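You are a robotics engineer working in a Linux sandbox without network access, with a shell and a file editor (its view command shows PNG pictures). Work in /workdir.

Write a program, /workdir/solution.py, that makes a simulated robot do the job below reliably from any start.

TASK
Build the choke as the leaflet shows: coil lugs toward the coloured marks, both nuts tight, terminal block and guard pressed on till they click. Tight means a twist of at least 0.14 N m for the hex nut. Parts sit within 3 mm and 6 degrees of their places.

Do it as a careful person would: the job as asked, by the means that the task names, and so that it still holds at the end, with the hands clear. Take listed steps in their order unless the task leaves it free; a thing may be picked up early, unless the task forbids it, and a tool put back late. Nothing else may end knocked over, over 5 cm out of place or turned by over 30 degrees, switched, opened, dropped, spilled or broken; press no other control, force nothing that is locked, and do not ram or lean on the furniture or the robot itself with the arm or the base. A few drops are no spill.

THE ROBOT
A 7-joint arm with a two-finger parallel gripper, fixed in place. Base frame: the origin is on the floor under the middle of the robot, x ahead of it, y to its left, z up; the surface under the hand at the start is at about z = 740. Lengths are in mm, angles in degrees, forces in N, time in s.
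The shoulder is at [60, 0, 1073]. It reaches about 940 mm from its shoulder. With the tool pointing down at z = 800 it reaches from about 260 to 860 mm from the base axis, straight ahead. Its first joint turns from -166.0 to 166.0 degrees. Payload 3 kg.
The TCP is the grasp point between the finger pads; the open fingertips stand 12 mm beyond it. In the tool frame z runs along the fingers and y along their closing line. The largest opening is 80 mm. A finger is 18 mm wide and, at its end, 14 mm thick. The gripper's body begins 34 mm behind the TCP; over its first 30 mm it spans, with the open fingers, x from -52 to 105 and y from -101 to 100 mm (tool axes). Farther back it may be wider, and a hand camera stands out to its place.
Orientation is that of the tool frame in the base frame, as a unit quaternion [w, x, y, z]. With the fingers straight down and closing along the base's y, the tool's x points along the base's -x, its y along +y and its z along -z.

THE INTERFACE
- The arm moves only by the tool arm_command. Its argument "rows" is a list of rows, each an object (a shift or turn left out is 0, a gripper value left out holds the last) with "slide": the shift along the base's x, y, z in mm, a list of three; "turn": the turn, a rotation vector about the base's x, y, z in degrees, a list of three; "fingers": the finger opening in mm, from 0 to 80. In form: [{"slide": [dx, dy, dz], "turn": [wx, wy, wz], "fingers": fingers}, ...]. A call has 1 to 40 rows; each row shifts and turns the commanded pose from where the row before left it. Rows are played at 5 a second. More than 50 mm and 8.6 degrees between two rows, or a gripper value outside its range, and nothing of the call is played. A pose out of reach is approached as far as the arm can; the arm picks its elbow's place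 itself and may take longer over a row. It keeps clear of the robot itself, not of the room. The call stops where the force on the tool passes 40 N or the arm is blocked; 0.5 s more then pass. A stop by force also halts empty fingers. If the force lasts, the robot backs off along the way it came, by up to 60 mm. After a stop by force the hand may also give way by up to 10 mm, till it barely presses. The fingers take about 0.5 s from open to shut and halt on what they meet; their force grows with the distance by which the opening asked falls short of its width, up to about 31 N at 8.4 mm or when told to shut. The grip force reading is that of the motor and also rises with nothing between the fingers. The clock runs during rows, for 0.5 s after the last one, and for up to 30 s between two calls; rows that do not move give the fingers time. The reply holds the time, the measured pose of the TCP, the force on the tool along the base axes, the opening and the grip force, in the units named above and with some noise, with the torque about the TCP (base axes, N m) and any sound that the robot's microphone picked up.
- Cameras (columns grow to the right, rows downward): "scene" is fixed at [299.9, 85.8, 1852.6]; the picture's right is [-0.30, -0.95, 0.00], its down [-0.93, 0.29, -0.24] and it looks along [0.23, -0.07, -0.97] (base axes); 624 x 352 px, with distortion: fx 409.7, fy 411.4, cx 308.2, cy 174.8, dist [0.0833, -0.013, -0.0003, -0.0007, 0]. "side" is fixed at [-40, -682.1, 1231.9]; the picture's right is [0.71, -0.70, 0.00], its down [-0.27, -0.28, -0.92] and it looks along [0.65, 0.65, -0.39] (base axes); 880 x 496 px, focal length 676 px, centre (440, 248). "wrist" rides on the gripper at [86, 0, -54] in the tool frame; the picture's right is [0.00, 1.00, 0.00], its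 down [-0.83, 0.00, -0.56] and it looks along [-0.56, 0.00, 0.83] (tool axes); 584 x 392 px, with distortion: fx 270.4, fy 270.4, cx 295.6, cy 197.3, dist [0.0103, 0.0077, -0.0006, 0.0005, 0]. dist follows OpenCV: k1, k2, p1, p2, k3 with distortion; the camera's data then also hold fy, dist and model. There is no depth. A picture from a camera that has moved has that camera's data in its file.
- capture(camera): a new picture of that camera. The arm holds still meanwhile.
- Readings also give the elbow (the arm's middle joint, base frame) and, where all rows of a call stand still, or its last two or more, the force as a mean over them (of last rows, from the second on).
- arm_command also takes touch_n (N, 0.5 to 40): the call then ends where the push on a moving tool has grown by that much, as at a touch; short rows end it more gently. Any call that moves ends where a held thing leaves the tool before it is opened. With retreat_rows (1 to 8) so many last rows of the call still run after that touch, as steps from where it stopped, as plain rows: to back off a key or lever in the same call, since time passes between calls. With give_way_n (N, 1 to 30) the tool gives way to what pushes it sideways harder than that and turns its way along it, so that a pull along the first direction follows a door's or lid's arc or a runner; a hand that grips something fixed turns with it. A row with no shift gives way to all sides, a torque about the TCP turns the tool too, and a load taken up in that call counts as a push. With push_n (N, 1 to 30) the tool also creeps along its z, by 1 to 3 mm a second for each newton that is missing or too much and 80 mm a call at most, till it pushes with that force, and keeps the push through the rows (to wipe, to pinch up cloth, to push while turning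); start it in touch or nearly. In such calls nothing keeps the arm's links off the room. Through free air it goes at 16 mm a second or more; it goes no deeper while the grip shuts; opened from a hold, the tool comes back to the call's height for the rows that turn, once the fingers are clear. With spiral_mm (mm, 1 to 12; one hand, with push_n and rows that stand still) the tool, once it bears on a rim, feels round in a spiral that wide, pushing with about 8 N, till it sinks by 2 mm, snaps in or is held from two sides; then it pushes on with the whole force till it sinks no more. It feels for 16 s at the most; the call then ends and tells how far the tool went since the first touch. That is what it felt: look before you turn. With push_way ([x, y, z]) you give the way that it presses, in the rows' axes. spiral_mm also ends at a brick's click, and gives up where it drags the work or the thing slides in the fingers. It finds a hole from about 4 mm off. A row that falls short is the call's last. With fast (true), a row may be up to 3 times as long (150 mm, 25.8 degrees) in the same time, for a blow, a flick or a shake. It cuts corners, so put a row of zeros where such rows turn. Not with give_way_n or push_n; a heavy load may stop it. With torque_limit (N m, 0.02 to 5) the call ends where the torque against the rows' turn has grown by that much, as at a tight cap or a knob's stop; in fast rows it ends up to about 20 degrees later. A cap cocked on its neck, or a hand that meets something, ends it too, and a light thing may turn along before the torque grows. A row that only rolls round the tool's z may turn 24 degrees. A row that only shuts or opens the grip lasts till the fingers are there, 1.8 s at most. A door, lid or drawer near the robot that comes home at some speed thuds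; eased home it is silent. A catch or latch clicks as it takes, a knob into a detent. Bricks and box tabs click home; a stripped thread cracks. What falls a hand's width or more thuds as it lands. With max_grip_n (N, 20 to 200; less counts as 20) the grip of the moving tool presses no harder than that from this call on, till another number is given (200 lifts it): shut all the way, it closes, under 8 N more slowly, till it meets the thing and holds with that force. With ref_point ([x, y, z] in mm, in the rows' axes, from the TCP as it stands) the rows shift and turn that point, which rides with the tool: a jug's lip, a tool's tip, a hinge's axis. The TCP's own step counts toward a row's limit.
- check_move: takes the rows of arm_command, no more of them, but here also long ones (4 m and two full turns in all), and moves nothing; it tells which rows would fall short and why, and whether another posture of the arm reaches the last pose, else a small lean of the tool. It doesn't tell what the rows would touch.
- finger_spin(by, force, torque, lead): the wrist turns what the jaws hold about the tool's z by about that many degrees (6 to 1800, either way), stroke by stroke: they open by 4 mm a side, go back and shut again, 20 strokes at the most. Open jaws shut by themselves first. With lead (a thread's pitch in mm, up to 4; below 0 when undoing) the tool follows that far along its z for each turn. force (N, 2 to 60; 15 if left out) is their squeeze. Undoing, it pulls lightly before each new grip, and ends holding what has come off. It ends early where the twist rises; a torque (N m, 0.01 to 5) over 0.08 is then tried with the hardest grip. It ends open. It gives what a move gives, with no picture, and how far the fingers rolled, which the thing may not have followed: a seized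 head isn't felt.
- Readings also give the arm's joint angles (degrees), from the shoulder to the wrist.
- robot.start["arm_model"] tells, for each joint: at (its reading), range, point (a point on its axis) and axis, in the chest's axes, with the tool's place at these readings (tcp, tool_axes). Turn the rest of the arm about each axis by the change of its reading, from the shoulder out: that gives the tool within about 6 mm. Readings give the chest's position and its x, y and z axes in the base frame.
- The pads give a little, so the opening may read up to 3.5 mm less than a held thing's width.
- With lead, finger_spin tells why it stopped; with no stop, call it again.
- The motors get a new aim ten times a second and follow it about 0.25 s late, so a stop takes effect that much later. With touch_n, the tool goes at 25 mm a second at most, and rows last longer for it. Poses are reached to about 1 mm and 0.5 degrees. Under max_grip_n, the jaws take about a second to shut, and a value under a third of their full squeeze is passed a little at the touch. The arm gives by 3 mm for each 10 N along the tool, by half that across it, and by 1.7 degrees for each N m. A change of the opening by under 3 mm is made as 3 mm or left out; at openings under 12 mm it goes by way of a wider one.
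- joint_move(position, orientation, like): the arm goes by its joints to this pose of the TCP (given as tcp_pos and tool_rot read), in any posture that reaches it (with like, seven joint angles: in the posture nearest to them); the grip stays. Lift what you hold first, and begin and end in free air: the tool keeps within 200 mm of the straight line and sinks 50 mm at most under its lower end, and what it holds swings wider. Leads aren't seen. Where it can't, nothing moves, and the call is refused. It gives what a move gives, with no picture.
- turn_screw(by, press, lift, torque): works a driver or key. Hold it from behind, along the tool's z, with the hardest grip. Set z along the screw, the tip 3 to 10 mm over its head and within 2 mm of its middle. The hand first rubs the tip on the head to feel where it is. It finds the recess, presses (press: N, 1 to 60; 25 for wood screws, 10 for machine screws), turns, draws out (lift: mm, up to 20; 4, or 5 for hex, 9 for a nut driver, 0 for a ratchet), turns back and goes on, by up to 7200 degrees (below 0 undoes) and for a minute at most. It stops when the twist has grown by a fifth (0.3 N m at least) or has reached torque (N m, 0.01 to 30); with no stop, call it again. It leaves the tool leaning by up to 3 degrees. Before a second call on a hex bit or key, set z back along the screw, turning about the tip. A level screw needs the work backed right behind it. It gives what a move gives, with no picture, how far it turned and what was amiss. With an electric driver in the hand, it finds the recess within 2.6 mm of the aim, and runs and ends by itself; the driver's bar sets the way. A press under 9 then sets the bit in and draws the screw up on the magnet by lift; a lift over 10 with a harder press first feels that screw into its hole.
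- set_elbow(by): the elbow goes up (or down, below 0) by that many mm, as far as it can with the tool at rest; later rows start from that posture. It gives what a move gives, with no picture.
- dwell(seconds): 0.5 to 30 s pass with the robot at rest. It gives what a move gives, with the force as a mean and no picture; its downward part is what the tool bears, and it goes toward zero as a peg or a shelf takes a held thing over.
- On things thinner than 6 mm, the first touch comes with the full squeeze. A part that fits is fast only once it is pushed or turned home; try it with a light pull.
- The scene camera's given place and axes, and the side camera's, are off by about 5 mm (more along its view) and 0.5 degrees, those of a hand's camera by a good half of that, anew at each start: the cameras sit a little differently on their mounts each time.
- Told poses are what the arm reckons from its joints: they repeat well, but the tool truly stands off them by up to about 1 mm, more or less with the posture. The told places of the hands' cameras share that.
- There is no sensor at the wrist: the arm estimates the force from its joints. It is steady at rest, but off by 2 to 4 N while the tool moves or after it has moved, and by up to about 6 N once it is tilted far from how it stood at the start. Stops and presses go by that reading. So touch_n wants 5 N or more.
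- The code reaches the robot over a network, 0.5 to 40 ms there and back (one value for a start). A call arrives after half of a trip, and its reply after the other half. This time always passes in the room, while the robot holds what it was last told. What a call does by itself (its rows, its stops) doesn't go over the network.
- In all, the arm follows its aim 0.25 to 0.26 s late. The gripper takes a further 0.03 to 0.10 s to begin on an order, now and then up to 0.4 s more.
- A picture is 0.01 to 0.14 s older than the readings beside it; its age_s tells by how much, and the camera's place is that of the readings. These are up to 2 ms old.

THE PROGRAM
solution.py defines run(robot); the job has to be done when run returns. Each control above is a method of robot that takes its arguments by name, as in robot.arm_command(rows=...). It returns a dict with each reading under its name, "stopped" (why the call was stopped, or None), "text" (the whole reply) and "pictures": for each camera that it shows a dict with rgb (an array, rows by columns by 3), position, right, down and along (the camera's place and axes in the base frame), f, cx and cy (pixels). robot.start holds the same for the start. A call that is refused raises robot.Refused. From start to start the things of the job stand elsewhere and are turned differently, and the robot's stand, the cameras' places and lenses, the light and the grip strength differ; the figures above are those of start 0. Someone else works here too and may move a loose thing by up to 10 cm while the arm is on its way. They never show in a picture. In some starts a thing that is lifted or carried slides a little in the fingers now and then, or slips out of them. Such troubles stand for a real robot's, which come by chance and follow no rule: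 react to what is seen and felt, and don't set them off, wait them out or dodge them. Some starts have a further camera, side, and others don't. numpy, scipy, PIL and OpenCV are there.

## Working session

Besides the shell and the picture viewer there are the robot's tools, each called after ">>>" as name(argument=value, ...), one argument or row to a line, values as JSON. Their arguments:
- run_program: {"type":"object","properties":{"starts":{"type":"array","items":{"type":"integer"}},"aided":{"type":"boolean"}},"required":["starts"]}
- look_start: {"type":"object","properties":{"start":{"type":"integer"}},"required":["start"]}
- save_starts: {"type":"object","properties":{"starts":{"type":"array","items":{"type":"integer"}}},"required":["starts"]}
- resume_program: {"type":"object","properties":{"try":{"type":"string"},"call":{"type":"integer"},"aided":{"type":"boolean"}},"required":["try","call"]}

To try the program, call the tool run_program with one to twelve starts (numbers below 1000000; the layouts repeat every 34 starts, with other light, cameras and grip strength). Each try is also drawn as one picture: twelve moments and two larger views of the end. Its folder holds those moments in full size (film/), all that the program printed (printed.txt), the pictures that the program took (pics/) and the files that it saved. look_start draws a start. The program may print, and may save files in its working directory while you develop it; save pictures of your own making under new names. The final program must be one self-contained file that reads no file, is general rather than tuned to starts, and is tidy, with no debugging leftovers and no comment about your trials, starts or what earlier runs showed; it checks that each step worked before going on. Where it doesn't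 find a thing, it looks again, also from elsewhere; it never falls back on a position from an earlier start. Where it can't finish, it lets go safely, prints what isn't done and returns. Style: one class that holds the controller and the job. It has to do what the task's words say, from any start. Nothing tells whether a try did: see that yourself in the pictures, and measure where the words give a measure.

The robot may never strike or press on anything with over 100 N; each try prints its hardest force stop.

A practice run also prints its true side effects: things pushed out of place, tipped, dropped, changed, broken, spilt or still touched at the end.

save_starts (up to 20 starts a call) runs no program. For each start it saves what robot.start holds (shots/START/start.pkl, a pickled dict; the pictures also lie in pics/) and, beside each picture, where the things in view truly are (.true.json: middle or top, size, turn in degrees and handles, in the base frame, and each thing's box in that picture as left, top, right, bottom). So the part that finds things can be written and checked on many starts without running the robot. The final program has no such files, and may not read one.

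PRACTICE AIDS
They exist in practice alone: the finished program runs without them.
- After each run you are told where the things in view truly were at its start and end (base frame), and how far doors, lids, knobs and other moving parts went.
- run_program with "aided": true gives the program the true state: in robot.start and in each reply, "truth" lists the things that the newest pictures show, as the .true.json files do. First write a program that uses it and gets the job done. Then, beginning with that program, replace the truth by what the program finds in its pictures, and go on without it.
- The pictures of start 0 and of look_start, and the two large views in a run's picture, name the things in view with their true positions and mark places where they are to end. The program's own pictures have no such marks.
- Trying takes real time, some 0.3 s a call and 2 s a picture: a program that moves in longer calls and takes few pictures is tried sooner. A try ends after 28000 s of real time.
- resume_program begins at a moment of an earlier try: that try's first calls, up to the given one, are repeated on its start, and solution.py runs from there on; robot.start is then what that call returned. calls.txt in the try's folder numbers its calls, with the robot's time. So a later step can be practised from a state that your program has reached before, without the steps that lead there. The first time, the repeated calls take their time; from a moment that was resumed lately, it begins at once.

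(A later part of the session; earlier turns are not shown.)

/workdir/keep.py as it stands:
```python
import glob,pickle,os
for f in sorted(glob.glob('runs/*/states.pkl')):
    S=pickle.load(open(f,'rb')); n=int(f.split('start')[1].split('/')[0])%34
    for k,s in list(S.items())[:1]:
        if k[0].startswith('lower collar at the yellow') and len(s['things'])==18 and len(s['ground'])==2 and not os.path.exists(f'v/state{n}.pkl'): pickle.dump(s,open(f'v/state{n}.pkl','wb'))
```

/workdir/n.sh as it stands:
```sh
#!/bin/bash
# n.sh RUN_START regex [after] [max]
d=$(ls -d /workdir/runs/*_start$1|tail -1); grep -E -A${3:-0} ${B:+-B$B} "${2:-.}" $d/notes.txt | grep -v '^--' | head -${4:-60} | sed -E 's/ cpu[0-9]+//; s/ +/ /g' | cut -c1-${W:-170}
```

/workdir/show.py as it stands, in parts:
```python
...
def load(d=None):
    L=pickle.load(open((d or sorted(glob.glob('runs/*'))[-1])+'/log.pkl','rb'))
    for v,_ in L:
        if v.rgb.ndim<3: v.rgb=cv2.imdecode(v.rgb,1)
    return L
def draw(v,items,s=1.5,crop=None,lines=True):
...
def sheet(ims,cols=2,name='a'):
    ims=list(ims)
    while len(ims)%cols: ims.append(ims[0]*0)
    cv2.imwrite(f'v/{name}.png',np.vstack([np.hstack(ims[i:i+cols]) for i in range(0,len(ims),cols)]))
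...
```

>>> run_program(
  starts=[19,20,21,23,24,25,29,31,33,1,22,30],
)

```text
start 19: the program ran to its end; ended at 956 s after 628 calls; force stops 1, the hardest at 49 N; side effects: none; picture: runs/022_start19/film.png
truly, at the start (base frame, mm): choke core middle [530.0, -12.0, 808.0], turned -171.0 degrees; insulating collar middle [452.0, 339.0, 752.0], turned -139.0 degrees; insulating collar middle [457.0, 507.0, 751.0], turned -73.0 degrees; choke coil middle [632.0, 227.0, 768.0], turned -77.0 degrees; insulating collar middle [303.0, 362.0, 751.0], turned -107.0 degrees; insulating collar middle [353.0, 139.0, 744.0], turned 88.0 degrees; choke coil middle [601.0, 461.0, 771.0], turned -155.0 degrees; insulating collar middle [663.0, 355.0, 744.0], turned 150.0 degrees; insulating collar middle [315.0, 556.0, 744.0], turned -136.0 degrees; choke coil middle [442.0, 223.0, 770.0], turned 135.0 degrees; iron yoke middle [529.0, -220.0, 759.0], turned -89.0 degrees; clamp bar middle [576.0, -267.0, 755.0], turned -95.0 degrees; hex nut middle [390.0, -145.0, 754.0], turned -119.0 degrees; hex nut middle [479.0, -382.0, 754.0], turned 100.0 degrees; terminal block middle [453.0, -186.0, 760.0], turned -95.0 degrees; terminal guard middle [452.0, -309.0, 755.0], turned 107.0 degrees
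truly, at the end (base frame, mm): choke core middle [530.0, -11.0, 808.0], turned -171.0 degrees; insulating collar middle [530.0, -12.0, 772.0], turned -171.0 degrees; insulating collar middle [530.0, -11.0, 826.0], turned 9.0 degrees; choke coil middle [590.0, 2.0, 799.0], turned -171.0 degrees; insulating collar middle [591.0, -1.0, 826.0], turned -171.0 degrees; insulating collar middle [591.0, -2.0, 772.0], turned -171.0 degrees; choke coil middle [530.0, -7.0, 799.0], turned -171.0 degrees; insulating collar middle [469.0, -21.0, 772.0], turned 9.0 degrees; insulating collar middle [469.0, -21.0, 826.0], turned -171.0 degrees; choke coil middle [468.0, -16.0, 799.0], turned -171.0 degrees; iron yoke middle [530.0, -11.0, 842.0], turned 9.0 degrees; clamp bar middle [530.0, -11.0, 860.0], turned 9.0 degrees; hex nut middle [426.0, -28.0, 867.0], turned 60.0 degrees; hex nut middle [633.0, 5.0, 867.0], turned 143.0 degrees; terminal block middle [530.0, -11.0, 873.0], turned 9.0 degrees; terminal guard middle [530.0, -11.0, 882.0], turned -171.0 degrees
yellow coil: the coil caught on its way down
terminal guard: the guard, or something near it, has been moved
The choke is built.

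start 20: the program ran to its end; ended at 1056 s after 619 calls; force stops 8, the hardest at 140 N; side effects: none; picture: runs/022_start20/film.png
truly, at the start (base frame, mm): choke core middle [389.0, -297.0, 808.0], turned -136.0 degrees; insulating collar middle [753.0, -283.0, 744.0], turned -39.0 degrees; insulating collar middle [655.0, 140.0, 744.0], turned 148.0 degrees; choke coil middle [406.0, -59.0, 771.0], turned 120.0 degrees; insulating collar middle [667.0, 31.0, 751.0], turned -81.0 degrees; insulating collar middle [534.0, -357.0, 744.0], turned -120.0 degrees; choke coil middle [349.0, -153.0, 763.0], turned 40.0 degrees; insulating collar middle [296.0, -240.0, 744.0], turned -81.0 degrees; insulating collar middle [625.0, -145.0, 752.0], turned 150.0 degrees; choke coil middle [489.0, -106.0, 771.0], turned 166.0 degrees; iron yoke middle [240.0, -495.0, 759.0], turned -135.0 degrees; clamp bar middle [132.0, -575.0, 755.0], turned -58.0 degrees; hex nut middle [487.0, -447.0, 746.0], turned -56.0 degrees; terminal block middle [209.0, -264.0, 752.0], turned 127.0 degrees; terminal guard middle [140.0, -451.0, 755.0], turned 141.0 degrees; kitting board middle [564.0, -62.0, 744.0], turned -137.0 degrees
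truly, at the end (base frame, mm): choke core middle [389.0, -298.0, 808.0], turned -137.0 degrees; insulating collar middle [434.0, -255.0, 826.0], turned 43.0 degrees; insulating collar middle [344.0, -340.0, 826.0], turned 43.0 degrees; choke coil middle [431.0, -252.0, 799.0], turned -137.0 degrees; insulating collar middle [389.0, -297.0, 826.0], turned 43.0 degrees; insulating collar middle [389.0, -297.0, 772.0], turned 43.0 degrees; choke coil middle [386.0, -295.0, 799.0], turned -136.0 degrees; insulating collar middle [434.0, -255.0, 772.0], turned -136.0 degrees; insulating collar middle [344.0, -340.0, 772.0], turned 44.0 degrees; choke coil middle [341.0, -337.0, 799.0], turned -137.0 degrees; iron yoke middle [389.0, -298.0, 842.0], turned 43.0 degrees; clamp bar middle [389.0, -298.0, 860.0], turned 44.0 degrees; hex nut middle [465.0, -225.0, 867.0], turned -1.0 degrees; terminal block middle [209.0, -264.0, 752.0], turned 127.0 degrees; terminal guard middle [140.0, -451.0, 755.0], turned 141.0 degrees; spanner middle [73.0, -393.0, 762.0], turned -135.0 degrees
terminal block: the arm was stopped on its way
terminal block: the arm was stopped on its way
terminal block: the arm was stopped on its way
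terminal block: the arm was stopped on its way
terminal block: the arm was stopped on its way
terminal block: the arm was stopped on its way
terminal block: the arm was stopped on its way
terminal block: the arm was stopped on its way
Not done: terminal block, terminal guard

start 21: the program ran to its end; ended at 1049 s after 662 calls; force stops 0; side effects: none; picture: runs/022_start21/film.png
truly, at the start (base frame, mm): choke core middle [487.0, -64.0, 808.0], turned -96.0 degrees; insulating collar middle [389.0, 365.0, 749.0], turned 0.0 degrees; insulating collar middle [686.0, 263.0, 744.0], turned 166.0 degrees; choke coil middle [475.0, 306.0, 771.0], turned -136.0 degrees; insulating collar middle [306.0, 184.0, 751.0], turned -14.0 degrees; insulating collar middle [569.0, 173.0, 752.0], turned -171.0 degrees; choke coil middle [344.0, 276.0, 771.0], turned -108.0 degrees; insulating collar middle [372.0, 43.0, 744.0], turned -28.0 degrees; insulating collar middle [548.0, 417.0, 744.0], turned -23.0 degrees; choke coil middle [629.0, 22.0, 763.0], turned -144.0 degrees; iron yoke middle [327.0, -231.0, 751.0], turned 23.0 degrees; clamp bar middle [438.0, -386.0, 755.0], turned -82.0 degrees; hex nut middle [761.0, -348.0, 746.0], turned 31.0 degrees; hex nut middle [616.0, -133.0, 746.0], turned -144.0 degrees; terminal block middle [336.0, -111.0, 752.0], turned 176.0 degrees; terminal guard middle [642.0, -352.0, 752.0], turned 172.0 degrees
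truly, at the end (base frame, mm): choke core middle [486.0, -64.0, 808.0], turned -96.0 degrees; insulating collar middle [493.0, -3.0, 826.0], turned -96.0 degrees; insulating collar middle [480.0, -125.0, 772.0], turned 84.0 degrees; choke coil middle [489.0, -2.0, 799.0], turned -96.0 degrees; insulating collar middle [486.0, -65.0, 772.0], turned 84.0 degrees; insulating collar middle [493.0, -3.0, 772.0], turned 84.0 degrees; choke coil middle [482.0, -64.0, 799.0], turned -96.0 degrees; insulating collar middle [480.0, -125.0, 826.0], turned -96.0 degrees; insulating collar middle [487.0, -64.0, 826.0], turned 84.0 degrees; choke coil middle [476.0, -126.0, 799.0], turned -96.0 degrees; iron yoke middle [487.0, -64.0, 842.0], turned -96.0 degrees; clamp bar middle [486.0, -64.0, 860.0], turned 84.0 degrees; hex nut middle [475.0, -169.0, 867.0], turned 89.0 degrees; hex nut middle [497.0, 40.0, 867.0], turned -79.0 degrees; terminal block middle [486.0, -64.0, 873.0], turned -96.0 degrees; terminal guard middle [486.0, -64.0, 882.0], turned -96.0 degrees
lower collar at the green mark: the arm was stopped on its way
yellow coil: the coil, or something near it, has been moved
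iron yoke: the yoke was not held so that it could go on
The choke is built.

start 23: the program ran to its end; ended at 1212 s after 747 calls; force stops 0; side effects: none; picture: runs/022_start23/film.png
truly, at the start (base frame, mm): choke core middle [389.0, -372.0, 808.0], turned -136.0 degrees; insulating collar middle [517.0, -180.0, 752.0], turned -69.0 degrees; insulating collar middle [674.0, -329.0, 744.0], turned -26.0 degrees; choke coil middle [666.0, -88.0, 771.0], turned 22.0 degrees; insulating collar middle [533.0, -463.0, 744.0], turned -54.0 degrees; insulating collar middle [490.0, 19.0, 748.0], turned 112.0 degrees; choke coil middle [693.0, -182.0, 771.0], turned 133.0 degrees; insulating collar middle [593.0, -122.0, 752.0], turned -147.0 degrees; insulating collar middle [720.0, -12.0, 744.0], turned 40.0 degrees; choke coil middle [434.0, -51.0, 768.0], turned -44.0 degrees; iron yoke middle [354.0, -647.0, 751.0], turned 48.0 degrees; clamp bar middle [167.0, -595.0, 755.0], turned -5.0 degrees; hex nut middle [232.0, -246.0, 746.0], turned -29.0 degrees; hex nut middle [206.0, -332.0, 746.0], turned -86.0 degrees; terminal block middle [429.0, -474.0, 752.0], turned -143.0 degrees; terminal guard middle [337.0, -256.0, 747.0], turned -83.0 degrees
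truly, at the end (base frame, mm): choke core middle [389.0, -372.0, 808.0], turned -136.0 degrees; insulating collar middle [389.0, -371.0, 772.0], turned 43.0 degrees; insulating collar middle [343.0, -415.0, 826.0], turned 44.0 degrees; choke coil middle [431.0, -326.0, 799.0], turned -136.0 degrees; insulating collar middle [433.0, -330.0, 772.0], turned 43.0 degrees; insulating collar middle [433.0, -329.0, 826.0], turned -136.0 degrees; choke coil middle [385.0, -368.0, 799.0], turned -137.0 degrees; insulating collar middle [344.0, -415.0, 772.0], turned -136.0 degrees; insulating collar middle [389.0, -372.0, 826.0], turned -137.0 degrees; choke coil middle [341.0, -412.0, 799.0], turned -136.0 degrees; iron yoke middle [389.0, -372.0, 842.0], turned -136.0 degrees; clamp bar middle [389.0, -373.0, 860.0], turned 44.0 degrees; hex nut middle [313.0, -444.0, 867.0], turned -160.0 degrees; hex nut middle [465.0, -299.0, 867.0], turned -117.0 degrees; terminal block middle [389.0, -373.0, 873.0], turned 44.0 degrees; terminal guard middle [389.0, -373.0, 882.0], turned 44.0 degrees
lower collar at the red mark: the collar, or something near it, has been moved
upper collar at the red mark: the collar slipped out of the fingers
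clamp bar: the bar caught on its way down
The choke is built.

start 24: the program ran to its end; ended at 957 s after 633 calls; force stops 0; side effects: none; picture: runs/022_start24/film.png
truly, at the start (base frame, mm): choke core middle [449.0, 286.0, 808.0], turned -46.0 degrees; insulating collar middle [37.0, 540.0, 744.0], turned 145.0 degrees; insulating collar middle [297.0, 433.0, 752.0], turned -116.0 degrees; choke coil middle [93.0, 603.0, 763.0], turned -55.0 degrees; insulating collar middle [184.0, 637.0, 749.0], turned -23.0 degrees; insulating collar middle [137.0, 354.0, 749.0], turned -134.0 degrees; choke coil middle [477.0, 484.0, 767.0], turned 32.0 degrees; insulating collar middle [529.0, 388.0, 744.0], turned 32.0 degrees; insulating collar middle [285.0, 676.0, 749.0], turned 70.0 degrees; choke coil middle [226.0, 481.0, 771.0], turned 70.0 degrees; iron yoke middle [811.0, 37.0, 759.0], turned -145.0 degrees; clamp bar middle [787.0, -115.0, 753.0], turned 69.0 degrees; hex nut middle [825.0, 260.0, 746.0], turned 136.0 degrees; hex nut middle [663.0, -12.0, 754.0], turned -124.0 degrees; terminal block middle [665.0, 240.0, 757.0], turned 98.0 degrees; terminal guard middle [457.0, 108.0, 747.0], turned 51.0 degrees
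truly, at the end (base frame, mm): choke core middle [449.0, 287.0, 808.0], turned -46.0 degrees; insulating collar middle [492.0, 243.0, 826.0], turned 134.0 degrees; insulating collar middle [449.0, 286.0, 826.0], turned 135.0 degrees; choke coil middle [403.0, 328.0, 799.0], turned -46.0 degrees; insulating collar middle [492.0, 243.0, 772.0], turned -46.0 degrees; insulating collar middle [405.0, 331.0, 772.0], turned -46.0 degrees; choke coil middle [446.0, 283.0, 799.0], turned -46.0 degrees; insulating collar middle [406.0, 331.0, 826.0], turned 134.0 degrees; insulating collar middle [449.0, 286.0, 772.0], turned -45.0 degrees; choke coil middle [489.0, 239.0, 799.0], turned -46.0 degrees; iron yoke middle [449.0, 287.0, 842.0], turned 134.0 degrees; clamp bar middle [449.0, 287.0, 860.0], turned -46.0 degrees; hex nut middle [522.0, 212.0, 867.0], turned 136.0 degrees; hex nut middle [375.0, 362.0, 867.0], turned 32.0 degrees; terminal block middle [449.0, 287.0, 873.0], turned -45.0 degrees; terminal guard middle [449.0, 287.0, 882.0], turned -46.0 degrees
iron yoke: the fingers missed the yoke
The choke is built.

start 25: the program ran to its end; ended at 1082 s after 686 calls; force stops 0; side effects: none; picture: runs/022_start25/film.png
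truly, at the start (base frame, mm): choke core middle [420.0, 394.0, 808.0], turned -135.0 degrees; insulating collar middle [196.0, 370.0, 751.0], turned -32.0 degrees; insulating collar middle [-51.0, 597.0, 744.0], turned 109.0 degrees; choke coil middle [74.0, 712.0, 763.0], turned 128.0 degrees; insulating collar middle [195.0, 793.0, 744.0], turned -15.0 degrees; insulating collar middle [195.0, 507.0, 752.0], turned 176.0 degrees; choke coil middle [362.0, 492.0, 768.0], turned -158.0 degrees; insulating collar middle [-1.0, 477.0, 744.0], turned 34.0 degrees; insulating collar middle [272.0, 452.0, 752.0], turned -86.0 degrees; choke coil middle [588.0, 401.0, 763.0], turned -134.0 degrees; iron yoke middle [459.0, 145.0, 759.0], turned -36.0 degrees; clamp bar middle [775.0, 104.0, 747.0], turned 48.0 degrees; hex nut middle [534.0, 77.0, 754.0], turned 54.0 degrees; hex nut middle [557.0, 129.0, 754.0], turned -79.0 degrees; terminal block middle [656.0, 284.0, 757.0], turned 136.0 degrees; terminal guard middle [270.0, 260.0, 747.0], turned 95.0 degrees
truly, at the end (base frame, mm): choke core middle [420.0, 394.0, 808.0], turned -135.0 degrees; insulating collar middle [420.0, 394.0, 772.0], turned -134.0 degrees; insulating collar middle [420.0, 394.0, 826.0], turned -135.0 degrees; choke coil middle [461.0, 441.0, 799.0], turned -135.0 degrees; insulating collar middle [377.0, 350.0, 826.0], turned 45.0 degrees; insulating collar middle [376.0, 351.0, 772.0], turned 45.0 degrees; choke coil middle [418.0, 397.0, 799.0], turned -135.0 degrees; insulating collar middle [464.0, 438.0, 826.0], turned 45.0 degrees; insulating collar middle [464.0, 437.0, 772.0], turned 45.0 degrees; choke coil middle [373.0, 353.0, 799.0], turned -135.0 degrees; iron yoke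 middle [421.0, 394.0, 842.0], turned -135.0 degrees; clamp bar middle [420.0, 394.0, 860.0], turned -135.0 degrees; hex nut middle [346.0, 320.0, 867.0], turned -125.0 degrees; hex nut middle [495.0, 468.0, 867.0], turned 119.0 degrees; terminal block middle [420.0, 394.0, 873.0], turned -135.0 degrees; terminal guard middle [420.0, 394.0, 882.0], turned -135.0 degrees
red coil: the fingers missed the coil
iron yoke: the yoke was not held so that it could go on
The choke is built.

start 29: the program ran to its end; ended at 1099 s after 714 calls; force stops 0; side effects: none; picture: runs/022_start29/film.png
truly, at the start (base frame, mm): choke core middle [521.0, 80.0, 808.0], turned -91.0 degrees; insulating collar middle [365.0, 167.0, 744.0], turned 147.0 degrees; insulating collar middle [650.0, 284.0, 752.0], turned -133.0 degrees; choke coil middle [644.0, 478.0, 771.0], turned 20.0 degrees; insulating collar middle [401.0, -3.0, 744.0], turned -119.0 degrees; insulating collar middle [647.0, 557.0, 744.0], turned 84.0 degrees; choke coil middle [378.0, 519.0, 767.0], turned 176.0 degrees; insulating collar middle [487.0, 324.0, 752.0], turned -148.0 degrees; insulating collar middle [633.0, 165.0, 744.0], turned 78.0 degrees; choke coil middle [615.0, 371.0, 771.0], turned -5.0 degrees; iron yoke middle [522.0, -409.0, 752.0], turned 11.0 degrees; clamp bar middle [684.0, -263.0, 755.0], turned -156.0 degrees; hex nut middle [467.0, -189.0, 754.0], turned -63.0 degrees; hex nut middle [339.0, -65.0, 746.0], turned 115.0 degrees; terminal block middle [663.0, 65.0, 752.0], turned 74.0 degrees; terminal guard middle [481.0, -278.0, 755.0], turned -172.0 degrees
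truly, at the end (base frame, mm): choke core middle [521.0, 80.0, 808.0], turned -91.0 degrees; insulating collar middle [522.0, 80.0, 772.0], turned -90.0 degrees; insulating collar middle [521.0, 18.0, 772.0], turned -91.0 degrees; choke coil middle [518.0, 142.0, 799.0], turned -91.0 degrees; insulating collar middle [521.0, 80.0, 826.0], turned -90.0 degrees; insulating collar middle [521.0, 18.0, 826.0], turned 89.0 degrees; choke coil middle [516.0, 79.0, 799.0], turned -90.0 degrees; insulating collar middle [522.0, 142.0, 826.0], turned 89.0 degrees; insulating collar middle [522.0, 141.0, 772.0], turned -91.0 degrees; choke coil middle [516.0, 18.0, 799.0], turned -91.0 degrees; iron yoke middle [522.0, 80.0, 842.0], turned -91.0 degrees; clamp bar middle [522.0, 79.0, 860.0], turned 89.0 degrees; hex nut middle [522.0, 185.0, 867.0], turned 59.0 degrees; hex nut middle [520.0, -25.0, 866.0], turned -86.0 degrees; terminal block middle [522.0, 79.0, 873.0], turned -91.0 degrees; terminal guard middle [522.0, 79.0, 882.0], turned 89.0 degrees
lower collar at the yellow mark: the collar slipped out of the fingers
lower collar at the green mark: the collar slipped out of the fingers
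The choke is built.

start 31: the program ran to its end; ended at 2734 s after 1229 calls; force stops 0; side effects: none; picture: runs/022_start31/film.png
truly, at the start (base frame, mm): choke core middle [632.0, -4.0, 808.0], turned -4.0 degrees; insulating collar middle [512.0, 338.0, 752.0], turned -89.0 degrees; insulating collar middle [723.0, 277.0, 752.0], turned 54.0 degrees; choke coil middle [786.0, 158.0, 768.0], turned -28.0 degrees; insulating collar middle [605.0, 134.0, 752.0], turned 164.0 degrees; insulating collar middle [441.0, 178.0, 748.0], turned 100.0 degrees; choke coil middle [519.0, 444.0, 763.0], turned 63.0 degrees; insulating collar middle [630.0, 321.0, 752.0], turned -175.0 degrees; insulating collar middle [692.0, 98.0, 749.0], turned -162.0 degrees; choke coil middle [748.0, 363.0, 771.0], turned 117.0 degrees; iron yoke middle [554.0, -297.0, 759.0], turned 95.0 degrees; clamp bar middle [773.0, -292.0, 755.0], turned 73.0 degrees; hex nut middle [657.0, -403.0, 754.0], turned 3.0 degrees; hex nut middle [643.0, -341.0, 754.0], turned 150.0 degrees; terminal block middle [539.0, -143.0, 752.0], turned 33.0 degrees; terminal guard middle [685.0, -555.0, 747.0], turned -93.0 degrees
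truly, at the end (base frame, mm): choke core middle [624.0, -132.0, 775.0], turned -2.0 degrees; insulating collar middle [623.0, -157.0, 764.0], turned 178.0 degrees; insulating collar middle [686.0, -98.0, 780.0], turned 180.0 degrees; choke coil middle [562.0, -120.0, 772.0], turned -3.0 degrees; insulating collar middle [563.0, -94.0, 780.0], turned -3.0 degrees; insulating collar middle [625.0, -96.0, 780.0], turned -2.0 degrees; choke coil middle [624.0, -123.0, 772.0], turned -2.0 degrees; insulating collar middle [561.0, -155.0, 764.0], turned 178.0 degrees; insulating collar middle [686.0, -156.0, 770.0], turned 3.0 degrees; choke coil middle [686.0, -124.0, 772.0], turned 0.0 degrees; iron yoke middle [622.0, -172.0, 752.0], turned -1.0 degrees; clamp bar middle [623.0, -194.0, 764.0], turned -1.0 degrees; hex nut middle [657.0, -404.0, 754.0], turned 3.0 degrees; hex nut middle [594.0, -293.0, 754.0], turned 150.0 degrees; terminal block middle [567.0, 222.0, 760.0], turned 80.0 degrees; terminal guard middle [685.0, -555.0, 747.0], turned -93.0 degrees
upper collar at the green mark: the collar slipped out of the fingers
upper collar at the green mark: the collar was not held so that it could go on
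upper collar at the green mark: the collar, or something near it, has been moved
clamp bar: the bar slipped out of the fingers
clamp bar: the clamp bar is not on its seat
clamp bar: no bar could be taken
clamp bar: no bar could be taken
clamp bar: no bar could be taken
clamp bar: no bar could be taken
clamp bar: no bar could be taken
clamp bar: the fingers met something beside the bar
Not done: clamp bar, nut at the yellow end, nut at the red end, terminal block, terminal guard

start 33: the program ran to its end; ended at 1137 s after 713 calls; force stops 0; side effects: none; picture: runs/022_start33/film.png
truly, at the start (base frame, mm): choke core middle [466.0, 269.0, 808.0], turned -46.0 degrees; insulating collar middle [134.0, 622.0, 744.0], turned -83.0 degrees; insulating collar middle [310.0, 393.0, 752.0], turned 49.0 degrees; choke coil middle [265.0, 556.0, 771.0], turned -166.0 degrees; insulating collar middle [370.0, 450.0, 752.0], turned -26.0 degrees; insulating collar middle [181.0, 293.0, 750.0], turned -108.0 degrees; choke coil middle [396.0, 610.0, 763.0], turned 153.0 degrees; insulating collar middle [9.0, 504.0, 744.0], turned -27.0 degrees; insulating collar middle [490.0, 420.0, 744.0], turned 121.0 degrees; choke coil middle [582.0, 387.0, 763.0], turned -26.0 degrees; iron yoke middle [340.0, 204.0, 751.0], turned -95.0 degrees; clamp bar middle [732.0, -98.0, 755.0], turned -152.0 degrees; hex nut middle [559.0, 304.0, 746.0], turned 85.0 degrees; hex nut middle [409.0, 133.0, 746.0], turned -138.0 degrees; terminal block middle [778.0, 85.0, 760.0], turned -15.0 degrees; terminal guard middle [661.0, 306.0, 747.0], turned -9.0 degrees
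truly, at the end (base frame, mm): choke core middle [465.0, 269.0, 808.0], turned -45.0 degrees; insulating collar middle [509.0, 226.0, 772.0], turned -45.0 degrees; insulating collar middle [509.0, 226.0, 826.0], turned 135.0 degrees; choke coil middle [418.0, 310.0, 799.0], turned -45.0 degrees; insulating collar middle [423.0, 314.0, 772.0], turned 135.0 degrees; insulating collar middle [465.0, 269.0, 772.0], turned 134.0 degrees; choke coil middle [462.0, 266.0, 799.0], turned -45.0 degrees; insulating collar middle [422.0, 314.0, 826.0], turned 134.0 degrees; insulating collar middle [465.0, 269.0, 826.0], turned -46.0 degrees; choke coil middle [506.0, 222.0, 799.0], turned -45.0 degrees; iron yoke middle [466.0, 270.0, 842.0], turned 135.0 degrees; clamp bar middle [465.0, 270.0, 860.0], turned 134.0 degrees; hex nut middle [392.0, 344.0, 867.0], turned -85.0 degrees; hex nut middle [539.0, 194.0, 866.0], turned -125.0 degrees; terminal block middle [465.0, 270.0, 873.0], turned 134.0 degrees; terminal guard middle [465.0, 270.0, 882.0], turned 134.0 degrees
lower collar at the yellow mark: the collar, or something near it, has been moved
iron yoke: the yoke was not held so that it could go on
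terminal block: the block slipped out of the fingers
The choke is built.

start 1: the program ran to its end; ended at 1026 s after 658 calls; force stops 1, the hardest at 41 N; side effects: none; picture: runs/022_start1/film.png
truly, at the start (base frame, mm): choke core middle [320.0, -433.0, 808.0], turned -137.0 degrees; insulating collar middle [534.0, -30.0, 751.0], turned -4.0 degrees; insulating collar middle [480.0, -121.0, 752.0], turned -38.0 degrees; choke coil middle [698.0, -321.0, 763.0], turned -61.0 degrees; insulating collar middle [738.0, -162.0, 744.0], turned 147.0 degrees; insulating collar middle [264.0, -251.0, 744.0], turned -39.0 degrees; choke coil middle [421.0, -45.0, 763.0], turned 128.0 degrees; insulating collar middle [368.0, -114.0, 749.0], turned 118.0 degrees; insulating collar middle [208.0, -306.0, 744.0], turned 18.0 degrees; choke coil middle [592.0, -402.0, 763.0], turned -41.0 degrees; iron yoke middle [371.0, -623.0, 751.0], turned 55.0 degrees; clamp bar middle [-47.0, -744.0, 755.0], turned 138.0 degrees; hex nut middle [34.0, -467.0, 754.0], turned -48.0 degrees; hex nut middle [12.0, -668.0, 754.0], turned -74.0 degrees; terminal block middle [144.0, -406.0, 752.0], turned -71.0 degrees; terminal guard middle [111.0, -631.0, 755.0], turned 133.0 degrees
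truly, at the end (base frame, mm): choke core middle [320.0, -433.0, 808.0], turned -137.0 degrees; insulating collar middle [320.0, -432.0, 826.0], turned -136.0 degrees; insulating collar middle [365.0, -391.0, 826.0], turned -137.0 degrees; choke coil middle [362.0, -387.0, 799.0], turned -137.0 degrees; insulating collar middle [275.0, -475.0, 826.0], turned 43.0 degrees; insulating collar middle [320.0, -432.0, 772.0], turned 44.0 degrees; choke coil middle [317.0, -429.0, 799.0], turned -137.0 degrees; insulating collar middle [275.0, -475.0, 772.0], turned 43.0 degrees; insulating collar middle [365.0, -390.0, 772.0], turned -137.0 degrees; choke coil middle [271.0, -471.0, 799.0], turned -137.0 degrees; iron yoke middle [319.0, -433.0, 842.0], turned -137.0 degrees; clamp bar middle [320.0, -433.0, 860.0], turned 43.0 degrees; hex nut middle [397.0, -361.0, 867.0], turned -166.0 degrees; hex nut middle [243.0, -504.0, 866.0], turned -177.0 degrees; terminal block middle [320.0, -433.0, 873.0], turned 43.0 degrees; terminal guard middle [320.0, -433.0, 882.0], turned -137.0 degrees
The choke is built.

start 22: the program ran to its end; ended at 1079 s after 708 calls; force stops 0; side effects: none; picture: runs/022_start22/film.png
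truly, at the start (base frame, mm): choke core middle [421.0, 285.0, 808.0], turned 32.0 degrees; insulating collar middle [69.0, 517.0, 752.0], turned -148.0 degrees; insulating collar middle [295.0, 436.0, 752.0], turned -160.0 degrees; choke coil middle [323.0, 813.0, 763.0], turned -148.0 degrees; insulating collar middle [112.0, 627.0, 752.0], turned -68.0 degrees; insulating collar middle [472.0, 750.0, 744.0], turned -23.0 degrees; choke coil middle [172.0, 712.0, 768.0], turned -148.0 degrees; insulating collar middle [423.0, 457.0, 744.0], turned -148.0 degrees; insulating collar middle [593.0, 451.0, 744.0], turned 151.0 degrees; choke coil middle [427.0, 607.0, 768.0], turned 26.0 degrees; iron yoke middle [603.0, 271.0, 752.0], turned -148.0 degrees; clamp bar middle [851.0, 164.0, 755.0], turned -70.0 degrees; hex nut middle [728.0, 312.0, 754.0], turned -163.0 degrees; hex nut middle [480.0, 167.0, 747.0], turned 23.0 degrees; terminal block middle [653.0, 190.0, 760.0], turned -57.0 degrees; terminal guard middle [734.0, 103.0, 755.0], turned 62.0 degrees
truly, at the end (base frame, mm): choke core middle [421.0, 285.0, 808.0], turned 31.0 degrees; insulating collar middle [368.0, 253.0, 826.0], turned 31.0 degrees; insulating collar middle [422.0, 285.0, 772.0], turned -149.0 degrees; choke coil middle [370.0, 248.0, 799.0], turned 31.0 degrees; insulating collar middle [422.0, 285.0, 826.0], turned -148.0 degrees; insulating collar middle [474.0, 317.0, 826.0], turned 31.0 degrees; choke coil middle [424.0, 281.0, 799.0], turned 31.0 degrees; insulating collar middle [369.0, 253.0, 772.0], turned -149.0 degrees; insulating collar middle [474.0, 317.0, 772.0], turned -149.0 degrees; choke coil middle [476.0, 313.0, 799.0], turned 31.0 degrees; iron yoke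 middle [421.0, 285.0, 842.0], turned -149.0 degrees; clamp bar middle [421.0, 284.0, 860.0], turned -149.0 degrees; hex nut middle [331.0, 230.0, 866.0], turned 87.0 degrees; hex nut middle [511.0, 339.0, 867.0], turned 2.0 degrees; terminal block middle [421.0, 284.0, 873.0], turned -149.0 degrees; terminal guard middle [421.0, 284.0, 882.0], turned 31.0 degrees
nut at the red end: the fingers met something beside the nut
nut at the red end: the fingers met something beside the nut
The choke is built.

start 30: the program ran to its end; ended at 978 s after 637 calls; force stops 0; side effects: none; picture: runs/022_start30/film.png
truly, at the start (base frame, mm): choke core middle [448.0, 324.0, 808.0], turned -44.0 degrees; insulating collar middle [37.0, 568.0, 751.0], turned -149.0 degrees; insulating collar middle [354.0, 559.0, 752.0], turned 28.0 degrees; choke coil middle [166.0, 765.0, 768.0], turned 156.0 degrees; insulating collar middle [155.0, 604.0, 752.0], turned 105.0 degrees; insulating collar middle [279.0, 604.0, 752.0], turned -122.0 degrees; choke coil middle [471.0, 477.0, 763.0], turned 55.0 degrees; insulating collar middle [220.0, 562.0, 752.0], turned 65.0 degrees; insulating collar middle [279.0, 245.0, 744.0], turned -123.0 degrees; choke coil middle [399.0, 200.0, 763.0], turned -121.0 degrees; iron yoke middle [701.0, -120.0, 751.0], turned 6.0 degrees; clamp bar middle [791.0, 168.0, 755.0], turned -34.0 degrees; hex nut middle [445.0, 58.0, 746.0], turned 44.0 degrees; hex nut middle [526.0, 362.0, 746.0], turned 141.0 degrees; terminal block middle [613.0, 127.0, 760.0], turned -54.0 degrees; terminal guard middle [639.0, 181.0, 755.0], turned -57.0 degrees
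truly, at the end (base frame, mm): choke core middle [448.0, 324.0, 808.0], turned -43.0 degrees; insulating collar middle [493.0, 281.0, 826.0], turned 137.0 degrees; insulating collar middle [447.0, 323.0, 772.0], turned -43.0 degrees; choke coil middle [400.0, 363.0, 799.0], turned -43.0 degrees; insulating collar middle [403.0, 366.0, 826.0], turned -43.0 degrees; insulating collar middle [493.0, 281.0, 772.0], turned -43.0 degrees; choke coil middle [445.0, 321.0, 799.0], turned -43.0 degrees; insulating collar middle [448.0, 323.0, 826.0], turned -43.0 degrees; insulating collar middle [403.0, 366.0, 772.0], turned 136.0 degrees; choke coil middle [490.0, 278.0, 799.0], turned -43.0 degrees; iron yoke middle [448.0, 324.0, 842.0], turned -43.0 degrees; clamp bar middle [447.0, 324.0, 860.0], turned 136.0 degrees; hex nut middle [524.0, 252.0, 867.0], turned 22.0 degrees; hex nut middle [371.0, 396.0, 867.0], turned -36.0 degrees; terminal block middle [447.0, 324.0, 873.0], turned 136.0 degrees; terminal guard middle [447.0, 324.0, 882.0], turned 136.0 degrees
lower collar at the red mark: the collar, or something near it, has been moved
The choke is built.
```

```bash
cd /workdir; python keep.py; B=3 W=230 ./n.sh 20 "STEP terminal block" 6 28; grep -n "" runs/022_start20/calls.txt | tail -3 | cut -c1-200
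```

```text
812 c534 v132 t 10 13.20 0.19 None
812 c535 v132 t 15 13.60 0.23 None
813 c537 v133 nut [ 0.1 0.84 0.86 -0.05 -0.17 45.67] 0.63
814 c538 v133 STEP terminal block
821 c540 v134 inspect block None [ 0.26 0.08 -0.52 0.02 0.05 -0.07] 0.78 ((1.00 0.37) (1.00 0.37) (1.00 0.18))
821 c540 v134 direct None
821 c540 v134 move block (32 -18 46 [0. 0. 1.] [ -7.76 562. 762.94 167.76 3.81 17.59])
830 c541 v134 stop stopped in row 33: passed its limit at 91 N (the readings are from after the stop) [ 219.3 -277.6 832.9] (0.10 -0.40 1.80) [ -34. 1. -25. 159. -3. 38. -184.]
830 c541 v134 SETBACK the arm was stopped on its way
834 c544 v134 STEP terminal block
843 c546 v135 inspect block None [-0.13 -0.4 0.06 -0.18 -0. 0.06] 0.82 ((1.00 0.44) (1.00 0.44) (1.00 0.17))
847 c548 v136 inspect block None [ 0.01 0.22 -0.39 0.06 0.14 0.02] 0.78 ((1.00 0.79) (1.00 0.79) (1.00 0.34))
852 c550 v137 inspect block None [-0.01 0.07 -0.11 0.08 -0.04 -0.07] 0.74 ((1.00 1.10) (1.00 1.10) (1.00 0.49))
852 c550 v137 direct None
852 c550 v137 move block (32 -18 46 [0. 0. 1.] [ -7.76 562. 763.2 167.76 3.81 17.59])
860 c551 v137 stop stopped in row 25: passed its limit at 80 N (the readings are from after the stop) [ 218.5 -276.7 833.2] (-0.20 0.30 1.00) [ -45. 1. -14. 158. -3. 39. -184.]
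860 c551 v137 SETBACK the arm was stopped on its way
864 c554 v137 STEP terminal block
870 c556 v138 inspect block None [-0.13 0.04 0.45 -0.07 -0.12 -0. ] 0.67 ((1.00 0.32) (1.00 0.32) (1.00 0.14))
875 c558 v139 inspect block None [ 0.16 -0.18 -0.3 -0.01 0.05 -0.01] 0.69 ((1.00 0.67) (1.00 0.67) (1.00 0.28))
880 c560 v140 inspect block None [-0.02 -0.01 0.07 -0.1 -0.01 -0.02] 0.72 ((1.00 1.07) (1.00 1.07) (1.00 0.46))
880 c560 v140 direct None
880 c560 v140 move block (32 -18 46 [0. 0. 1.] [ -7.76 562. 763.05 167.76 3.81 17.59])
890 c561 v140 stop stopped in row 33: passed its limit at 65 N (the readings are from after the stop) [ 219.4 -275.3 833.6] (-0.20 -0.30 0.90) [ -56. 1. -4. 158. -3. 39. -184.]
890 c561 v140 SETBACK the arm was stopped on its way
894 c564 v140 STEP terminal block
901 c566 v141 inspect block None [ 0.14 0.18 0.52 -0.02 -0.02 0.05] 0.76 ((1.00 0.39) (1.00 0.39) (1.00 0.18))
905 c568 v142 inspect block None [-0.26 0.07 -0.41 0.06 0.15 -0.06] 0.71 ((1.00 0.70) (1.00 0.70) (1.00 0.31))
617:617 1053.2 s arm_command
618:618 1055.2 s arm_command
619:619 1056.5 s arm_command
```

```bash
cd /workdir && W=200 ./n.sh 31 "STEP clamp bar" 45 62
```

```text
653 c391 v118 STEP clamp bar
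656 c393 v119 inspect bar None [-0.34 0.96 0.4 16.13 -0.45 -0.13] 0.74 ((1.00 0.29) (1.00 0.29) (1.00 0.17))
656 c393 v119 direct (24 0 38 0.17)
661 c395 v120 before grasp [ 0.04 -0.45 -0.59 -0.39 -0.17 0.11] 0.68
666 c399 v120 grip 23.50 43.60
667 c400 v120 stop stopped in row 6: the held thing left the tool [ 773.1 -293.2 822.4] (-0.50 0.70 0.00) [-29. 58. 10. 67. -9. 54. -91.]
667 c400 v120 SETBACK the bar slipped out of the fingers
672 c403 v120 STEP clamp bar
686 c409 v123 found bar None [ 779.39 -294.22 750.38 4.99 7.03 73.89] 0.63 0.84
692 c411 v124 inspect bar None [ -0.29 -1.2 -2.05 -12.45 0.91 -0.12] 0.76 ((0.99 0.31) (0.99 0.31) (-0.99 0.26))
697 c413 v125 inspect bar None [-0. 0.79 2.94 12.95 -1.03 0.26] 0.65 ((0.99 0.60) (0.99 0.60) (0.99 0.29))
701 c415 v126 inspect bar None [ 0.11 -0. 0.01 0. 0.07 -0.04] 0.64 ((0.99 0.87) (0.99 0.87) (-0.99 0.48))
701 c415 v126 direct None
701 c415 v126 move bar None
701 c415 v126 move bar None
701 c415 v126 push bar (False [ -7.8 -27.72 0.92 0.05 -8.5 0. ] [-12.56 772.99 754. -93.15 -0. 0. ])
719 c423 v128 inspect bar None [-5.74 -8.22 -5.33 -4.2 3.98 2.19] 0.79 ((0.99 0.33) (-0.99 0.25) (0.99 0.23))
723 c425 v129 inspect bar None [-0.03 1.02 4.74 13.9 -1.64 0.33] 0.66 ((0.98 0.61) (0.98 0.61) (0.99 0.33))
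728 c427 v130 inspect bar None [ 0.13 -0.21 -0.01 0.2 -0. 0.08] 0.61 ((0.98 0.81) (0.98 0.81) (0.99 0.34))
728 c427 v130 direct None
728 c427 v130 move bar None
728 c427 v130 move bar None
728 c427 v130 push bar (False [ -6.72 -28. 0.74 -0.03 -10.27 0. ] [-15.1 773.85 754. -88.4 -0. -0. ])
745 c435 v132 inspect bar None [ -5.56 -10.36 -3.8 -1.28 3.26 2.61] 0.80 ((1.00 0.33) (-0.99 0.28) (0.02 0.27))
749 c437 v133 inspect bar None [ 0.13 0.8 2.44 11.89 -1.08 0.21] 0.66 ((0.98 0.61) (0.98 0.61) (-1.00 0.22))
753 c439 v134 inspect bar None [ 0.11 -0.15 0.11 0.28 0.02 0.08] 0.64 ((0.98 0.87) (0.98 0.87) (0.98 0.27))
753 c439 v134 direct None
753 c439 v134 move bar None
753 c439 v134 move bar None
753 c439 v134 push bar (False [ -9.1 -47.13 1.31 0.06 -11.19 0.01] [-17.61 779.3 754. -83.32 -0. -0. ])
772 c447 v136 inspect bar None [-10.04 -18.46 -4.27 20.14 1.25 6.82] 0.65 ((0.94 0.30) (-1.00 0.29) (-1.00 0.23))
776 c449 v137 inspect bar None [ 0.38 0.22 0.42 1.14 -0.26 0.05] 0.69 ((0.93 0.65) (0.93 0.65) (-0.92 0.49))
779 c451 v138 inspect bar None [-0.01 0.04 0.06 0.49 0.01 -0.01] 0.70 ((0.93 1.00) (0.93 1.00) (0.93 0.61))
779 c451 v138 direct None
779 c451 v138 move bar None
779 c451 v138 move bar None
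779 c451 v138 push bar (True [-32.78 -2.13 3.73 1.31 -21.84 16.26] [-25.42 815.08 766.61 0. -0. -20. ])
789 c455 v139 stop stopped in row 10: changed by as much as was asked [ 796.3 -351.4 768.8] (-0.30 0.80 1.80) [-23. 65. -3. 67. 5. 27. -3.]
794 c457 v139 stop None [ 727.4 -358. 793.9] (1.20 -0.50 -1.30) [-26. 51. -2. 90. 6. 19. -7.]
798 c459 v140 inspect bar None [ 0.39 -16.03 -2.93 10.88 1.8 6.66] 0.79 ((0.98 0.32) (-0.98 0.29) (0.98 0.19))
802 c461 v141 inspect bar None [ 0.14 -0.62 2.25 -11.22 -1.16 -0.31] 0.64 ((1.00 0.58) (1.00 0.58) (-0.98 0.24))
806 c463 v142 inspect bar None [ 0.01 -0.07 0.12 -0.37 0.02 0.02] 0.63 ((1.00 0.85) (1.00 0.85) (1.00 0.33))
806 c463 v142 direct None
806 c463 v142 move bar (24 18 38 [0. 0. 1.] [ 21.53 608.53 763.87 118.47 -15.82 -8.58])
812 c465 v143 before grasp [-0.03 -0.16 -0.17 -0.11 -0.05 0.08] 0.61
816 c469 v143 grip 23.80 43.00
838 c477 v144 inspect bar None [ 0.17 0.14 -0.26 0.49 -0.29 0.02] 0.81 ((1.00 0.42) (1.00 0.42) (-1.00 0.28))
841 c479 v145 inspect bar None [ 0.14 0.04 -0.41 -0.44 0.2 0.04] 0.66 ((1.00 0.61) (1.00 0.61) (-1.00 0.28))
845 c481 v146 inspect bar None [ 0.14 -0.02 0.09 -0.08 0.09 0.02] 0.56 ((1.00 0.70) (1.00 0.70) (-0.89 0.37))
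845 c481 v146 direct (24 0 38 0.00)
850 c483 v147 before grasp [ 0.18 -0.51 -0.58 -0.64 -0.05 0.05] 0.43
854 c487 v147 grip 23.80 42.80
856 c489 v148 in hand [ 0.5 -0.01 0.22 0.43 -0.16 0.07] 0.41
901 c523 v156 STEP clamp bar
913 c529 v159 fallen bar ()
913 c529 v159 fallen bar ()
913 c529 v159 fallen bar (([ 193. -164. 143. -77. -146. 11.] 0.80 0.32) ([ 163. -118. 152. -77. -146. 11.] 0.66 0.28))
940 c531 v160 inspect bar None [178.73 -52.35 165.4 -39.91 0.54 -57.61] 0.72 ((-0.83 0.20) (-0.47 0.13) (-0.96 -0.14))
945 c533 v161 inspect bar None [-0.03 0. -0.44 -0.34 0.8 -0.02] 0.40 ((-0.82 0.13))
948 c535 v162 inspect bar None [ 0.12 0.43 1.41 -5.74 0.66 -0. ] 0.22 ((-0.76 -0.07))
962 c541 v165 found bar None [628.23 -37.38 755.23 5.98 179.65 -0.04] 0.47 0.24
966 c543 v166 inspect bar None [ 12.74 -20.58 16.12 -59.17 -3.48 0.74] 0.53 ((-0.51 0.13) (-1.00 0.06))
```

```bash
cd /workdir && W=230 ./n.sh 31 "^856 " 24 25; python - <<'E'
from show import *
L=load('runs/022_start31')
sheet([draw(*L[i],s=.84,lines=False) for i in range(148,157)],3)
E
```

```text
856 c489 v148 in hand [ 0.5 -0.01 0.22 0.43 -0.16 0.07] 0.41
858 c490 v148 posture [ -4. 34. 26. 115. -24. 35. -102.] [ 21. 31. 1. 114. -0. 34. -118.] [ 0.15 -0.15 0.32 -0.11 0.23 0.21] None
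865 c492 v149 in hand [-0.56 -0.08 0.44 -0.06 0.43 -0.1 ] 0.63
868 c494 v150 in hand [-0.52 0.04 0.39 -0.14 0.19 -0.06] 0.61
868 c494 v150 guide [ 0.37 -0.15 -0.34 0. 0. -0. ] 0.63
870 c497 v151 in hand [ 0.25 -0.03 -0.18 -0.2 -0.01 -0.05] 0.66
871 c498 v151 settle [ 0.23 0.02 0.13 -0.18 0.09 -0.03]
874 c499 v151 stop stopped in row 10: changed by as much as was asked [635.1 -5.1 866.5] (1.90 -2.30 -2.80) [ 32. 26. -32. 121. 22. 38. -12.]
874 c499 v151 insert clamp bar [-0.33 -0.32 1.37 0.07 0.14 -0.09] lift 0 (1.90 -2.30 -2.80)
878 c503 v152 seated [-0.42 -0.67 3.17 -0.65 0.8 -0.07] 0.70 0.70
882 c507 v153 posture [ 36. 11. -38. 117. 8. 54. -2.] [ -0. 8. -0. 118. 0. 54. 3.] [-0.3 -0.2 -0.28 0.23 -0.01 0.11] None
884 c509 v154 seated [-0.22 -1.01 3.32 -4.72 0.51 -0.04] 0.65 0.65
893 c517 v156 seated [-0.34 -0.82 3.33 -3.47 0.6 -0.02] 0.68 0.68
898 c520 v156 SETBACK the clamp bar is not on its seat
901 c523 v156 STEP clamp bar
913 c529 v159 fallen bar ()
913 c529 v159 fallen bar ()
913 c529 v159 fallen bar (([ 193. -164. 143. -77. -146. 11.] 0.80 0.32) ([ 163. -118. 152. -77. -146. 11.] 0.66 0.28))
940 c531 v160 inspect bar None [178.73 -52.35 165.4 -39.91 0.54 -57.61] 0.72 ((-0.83 0.20) (-0.47 0.13) (-0.96 -0.14))
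945 c533 v161 inspect bar None [-0.03 0. -0.44 -0.34 0.8 -0.02] 0.40 ((-0.82 0.13))
948 c535 v162 inspect bar None [ 0.12 0.43 1.41 -5.74 0.66 -0. ] 0.22 ((-0.76 -0.07))
962 c541 v165 found bar None [628.23 -37.38 755.23 5.98 179.65 -0.04] 0.47 0.24
966 c543 v166 inspect bar None [ 12.74 -20.58 16.12 -59.17 -3.48 0.74] 0.53 ((-0.51 0.13) (-1.00 0.06))
972 c545 v167 inspect bar None [-0.01 -1.19 4.11 -1.69 0.6 0.27] 0.23 ((-0.49 -0.02))
984 c551 v170 found bar None [627.31 -37.54 755.57 6.07 179.5 0.14] 0.46 0.24
```

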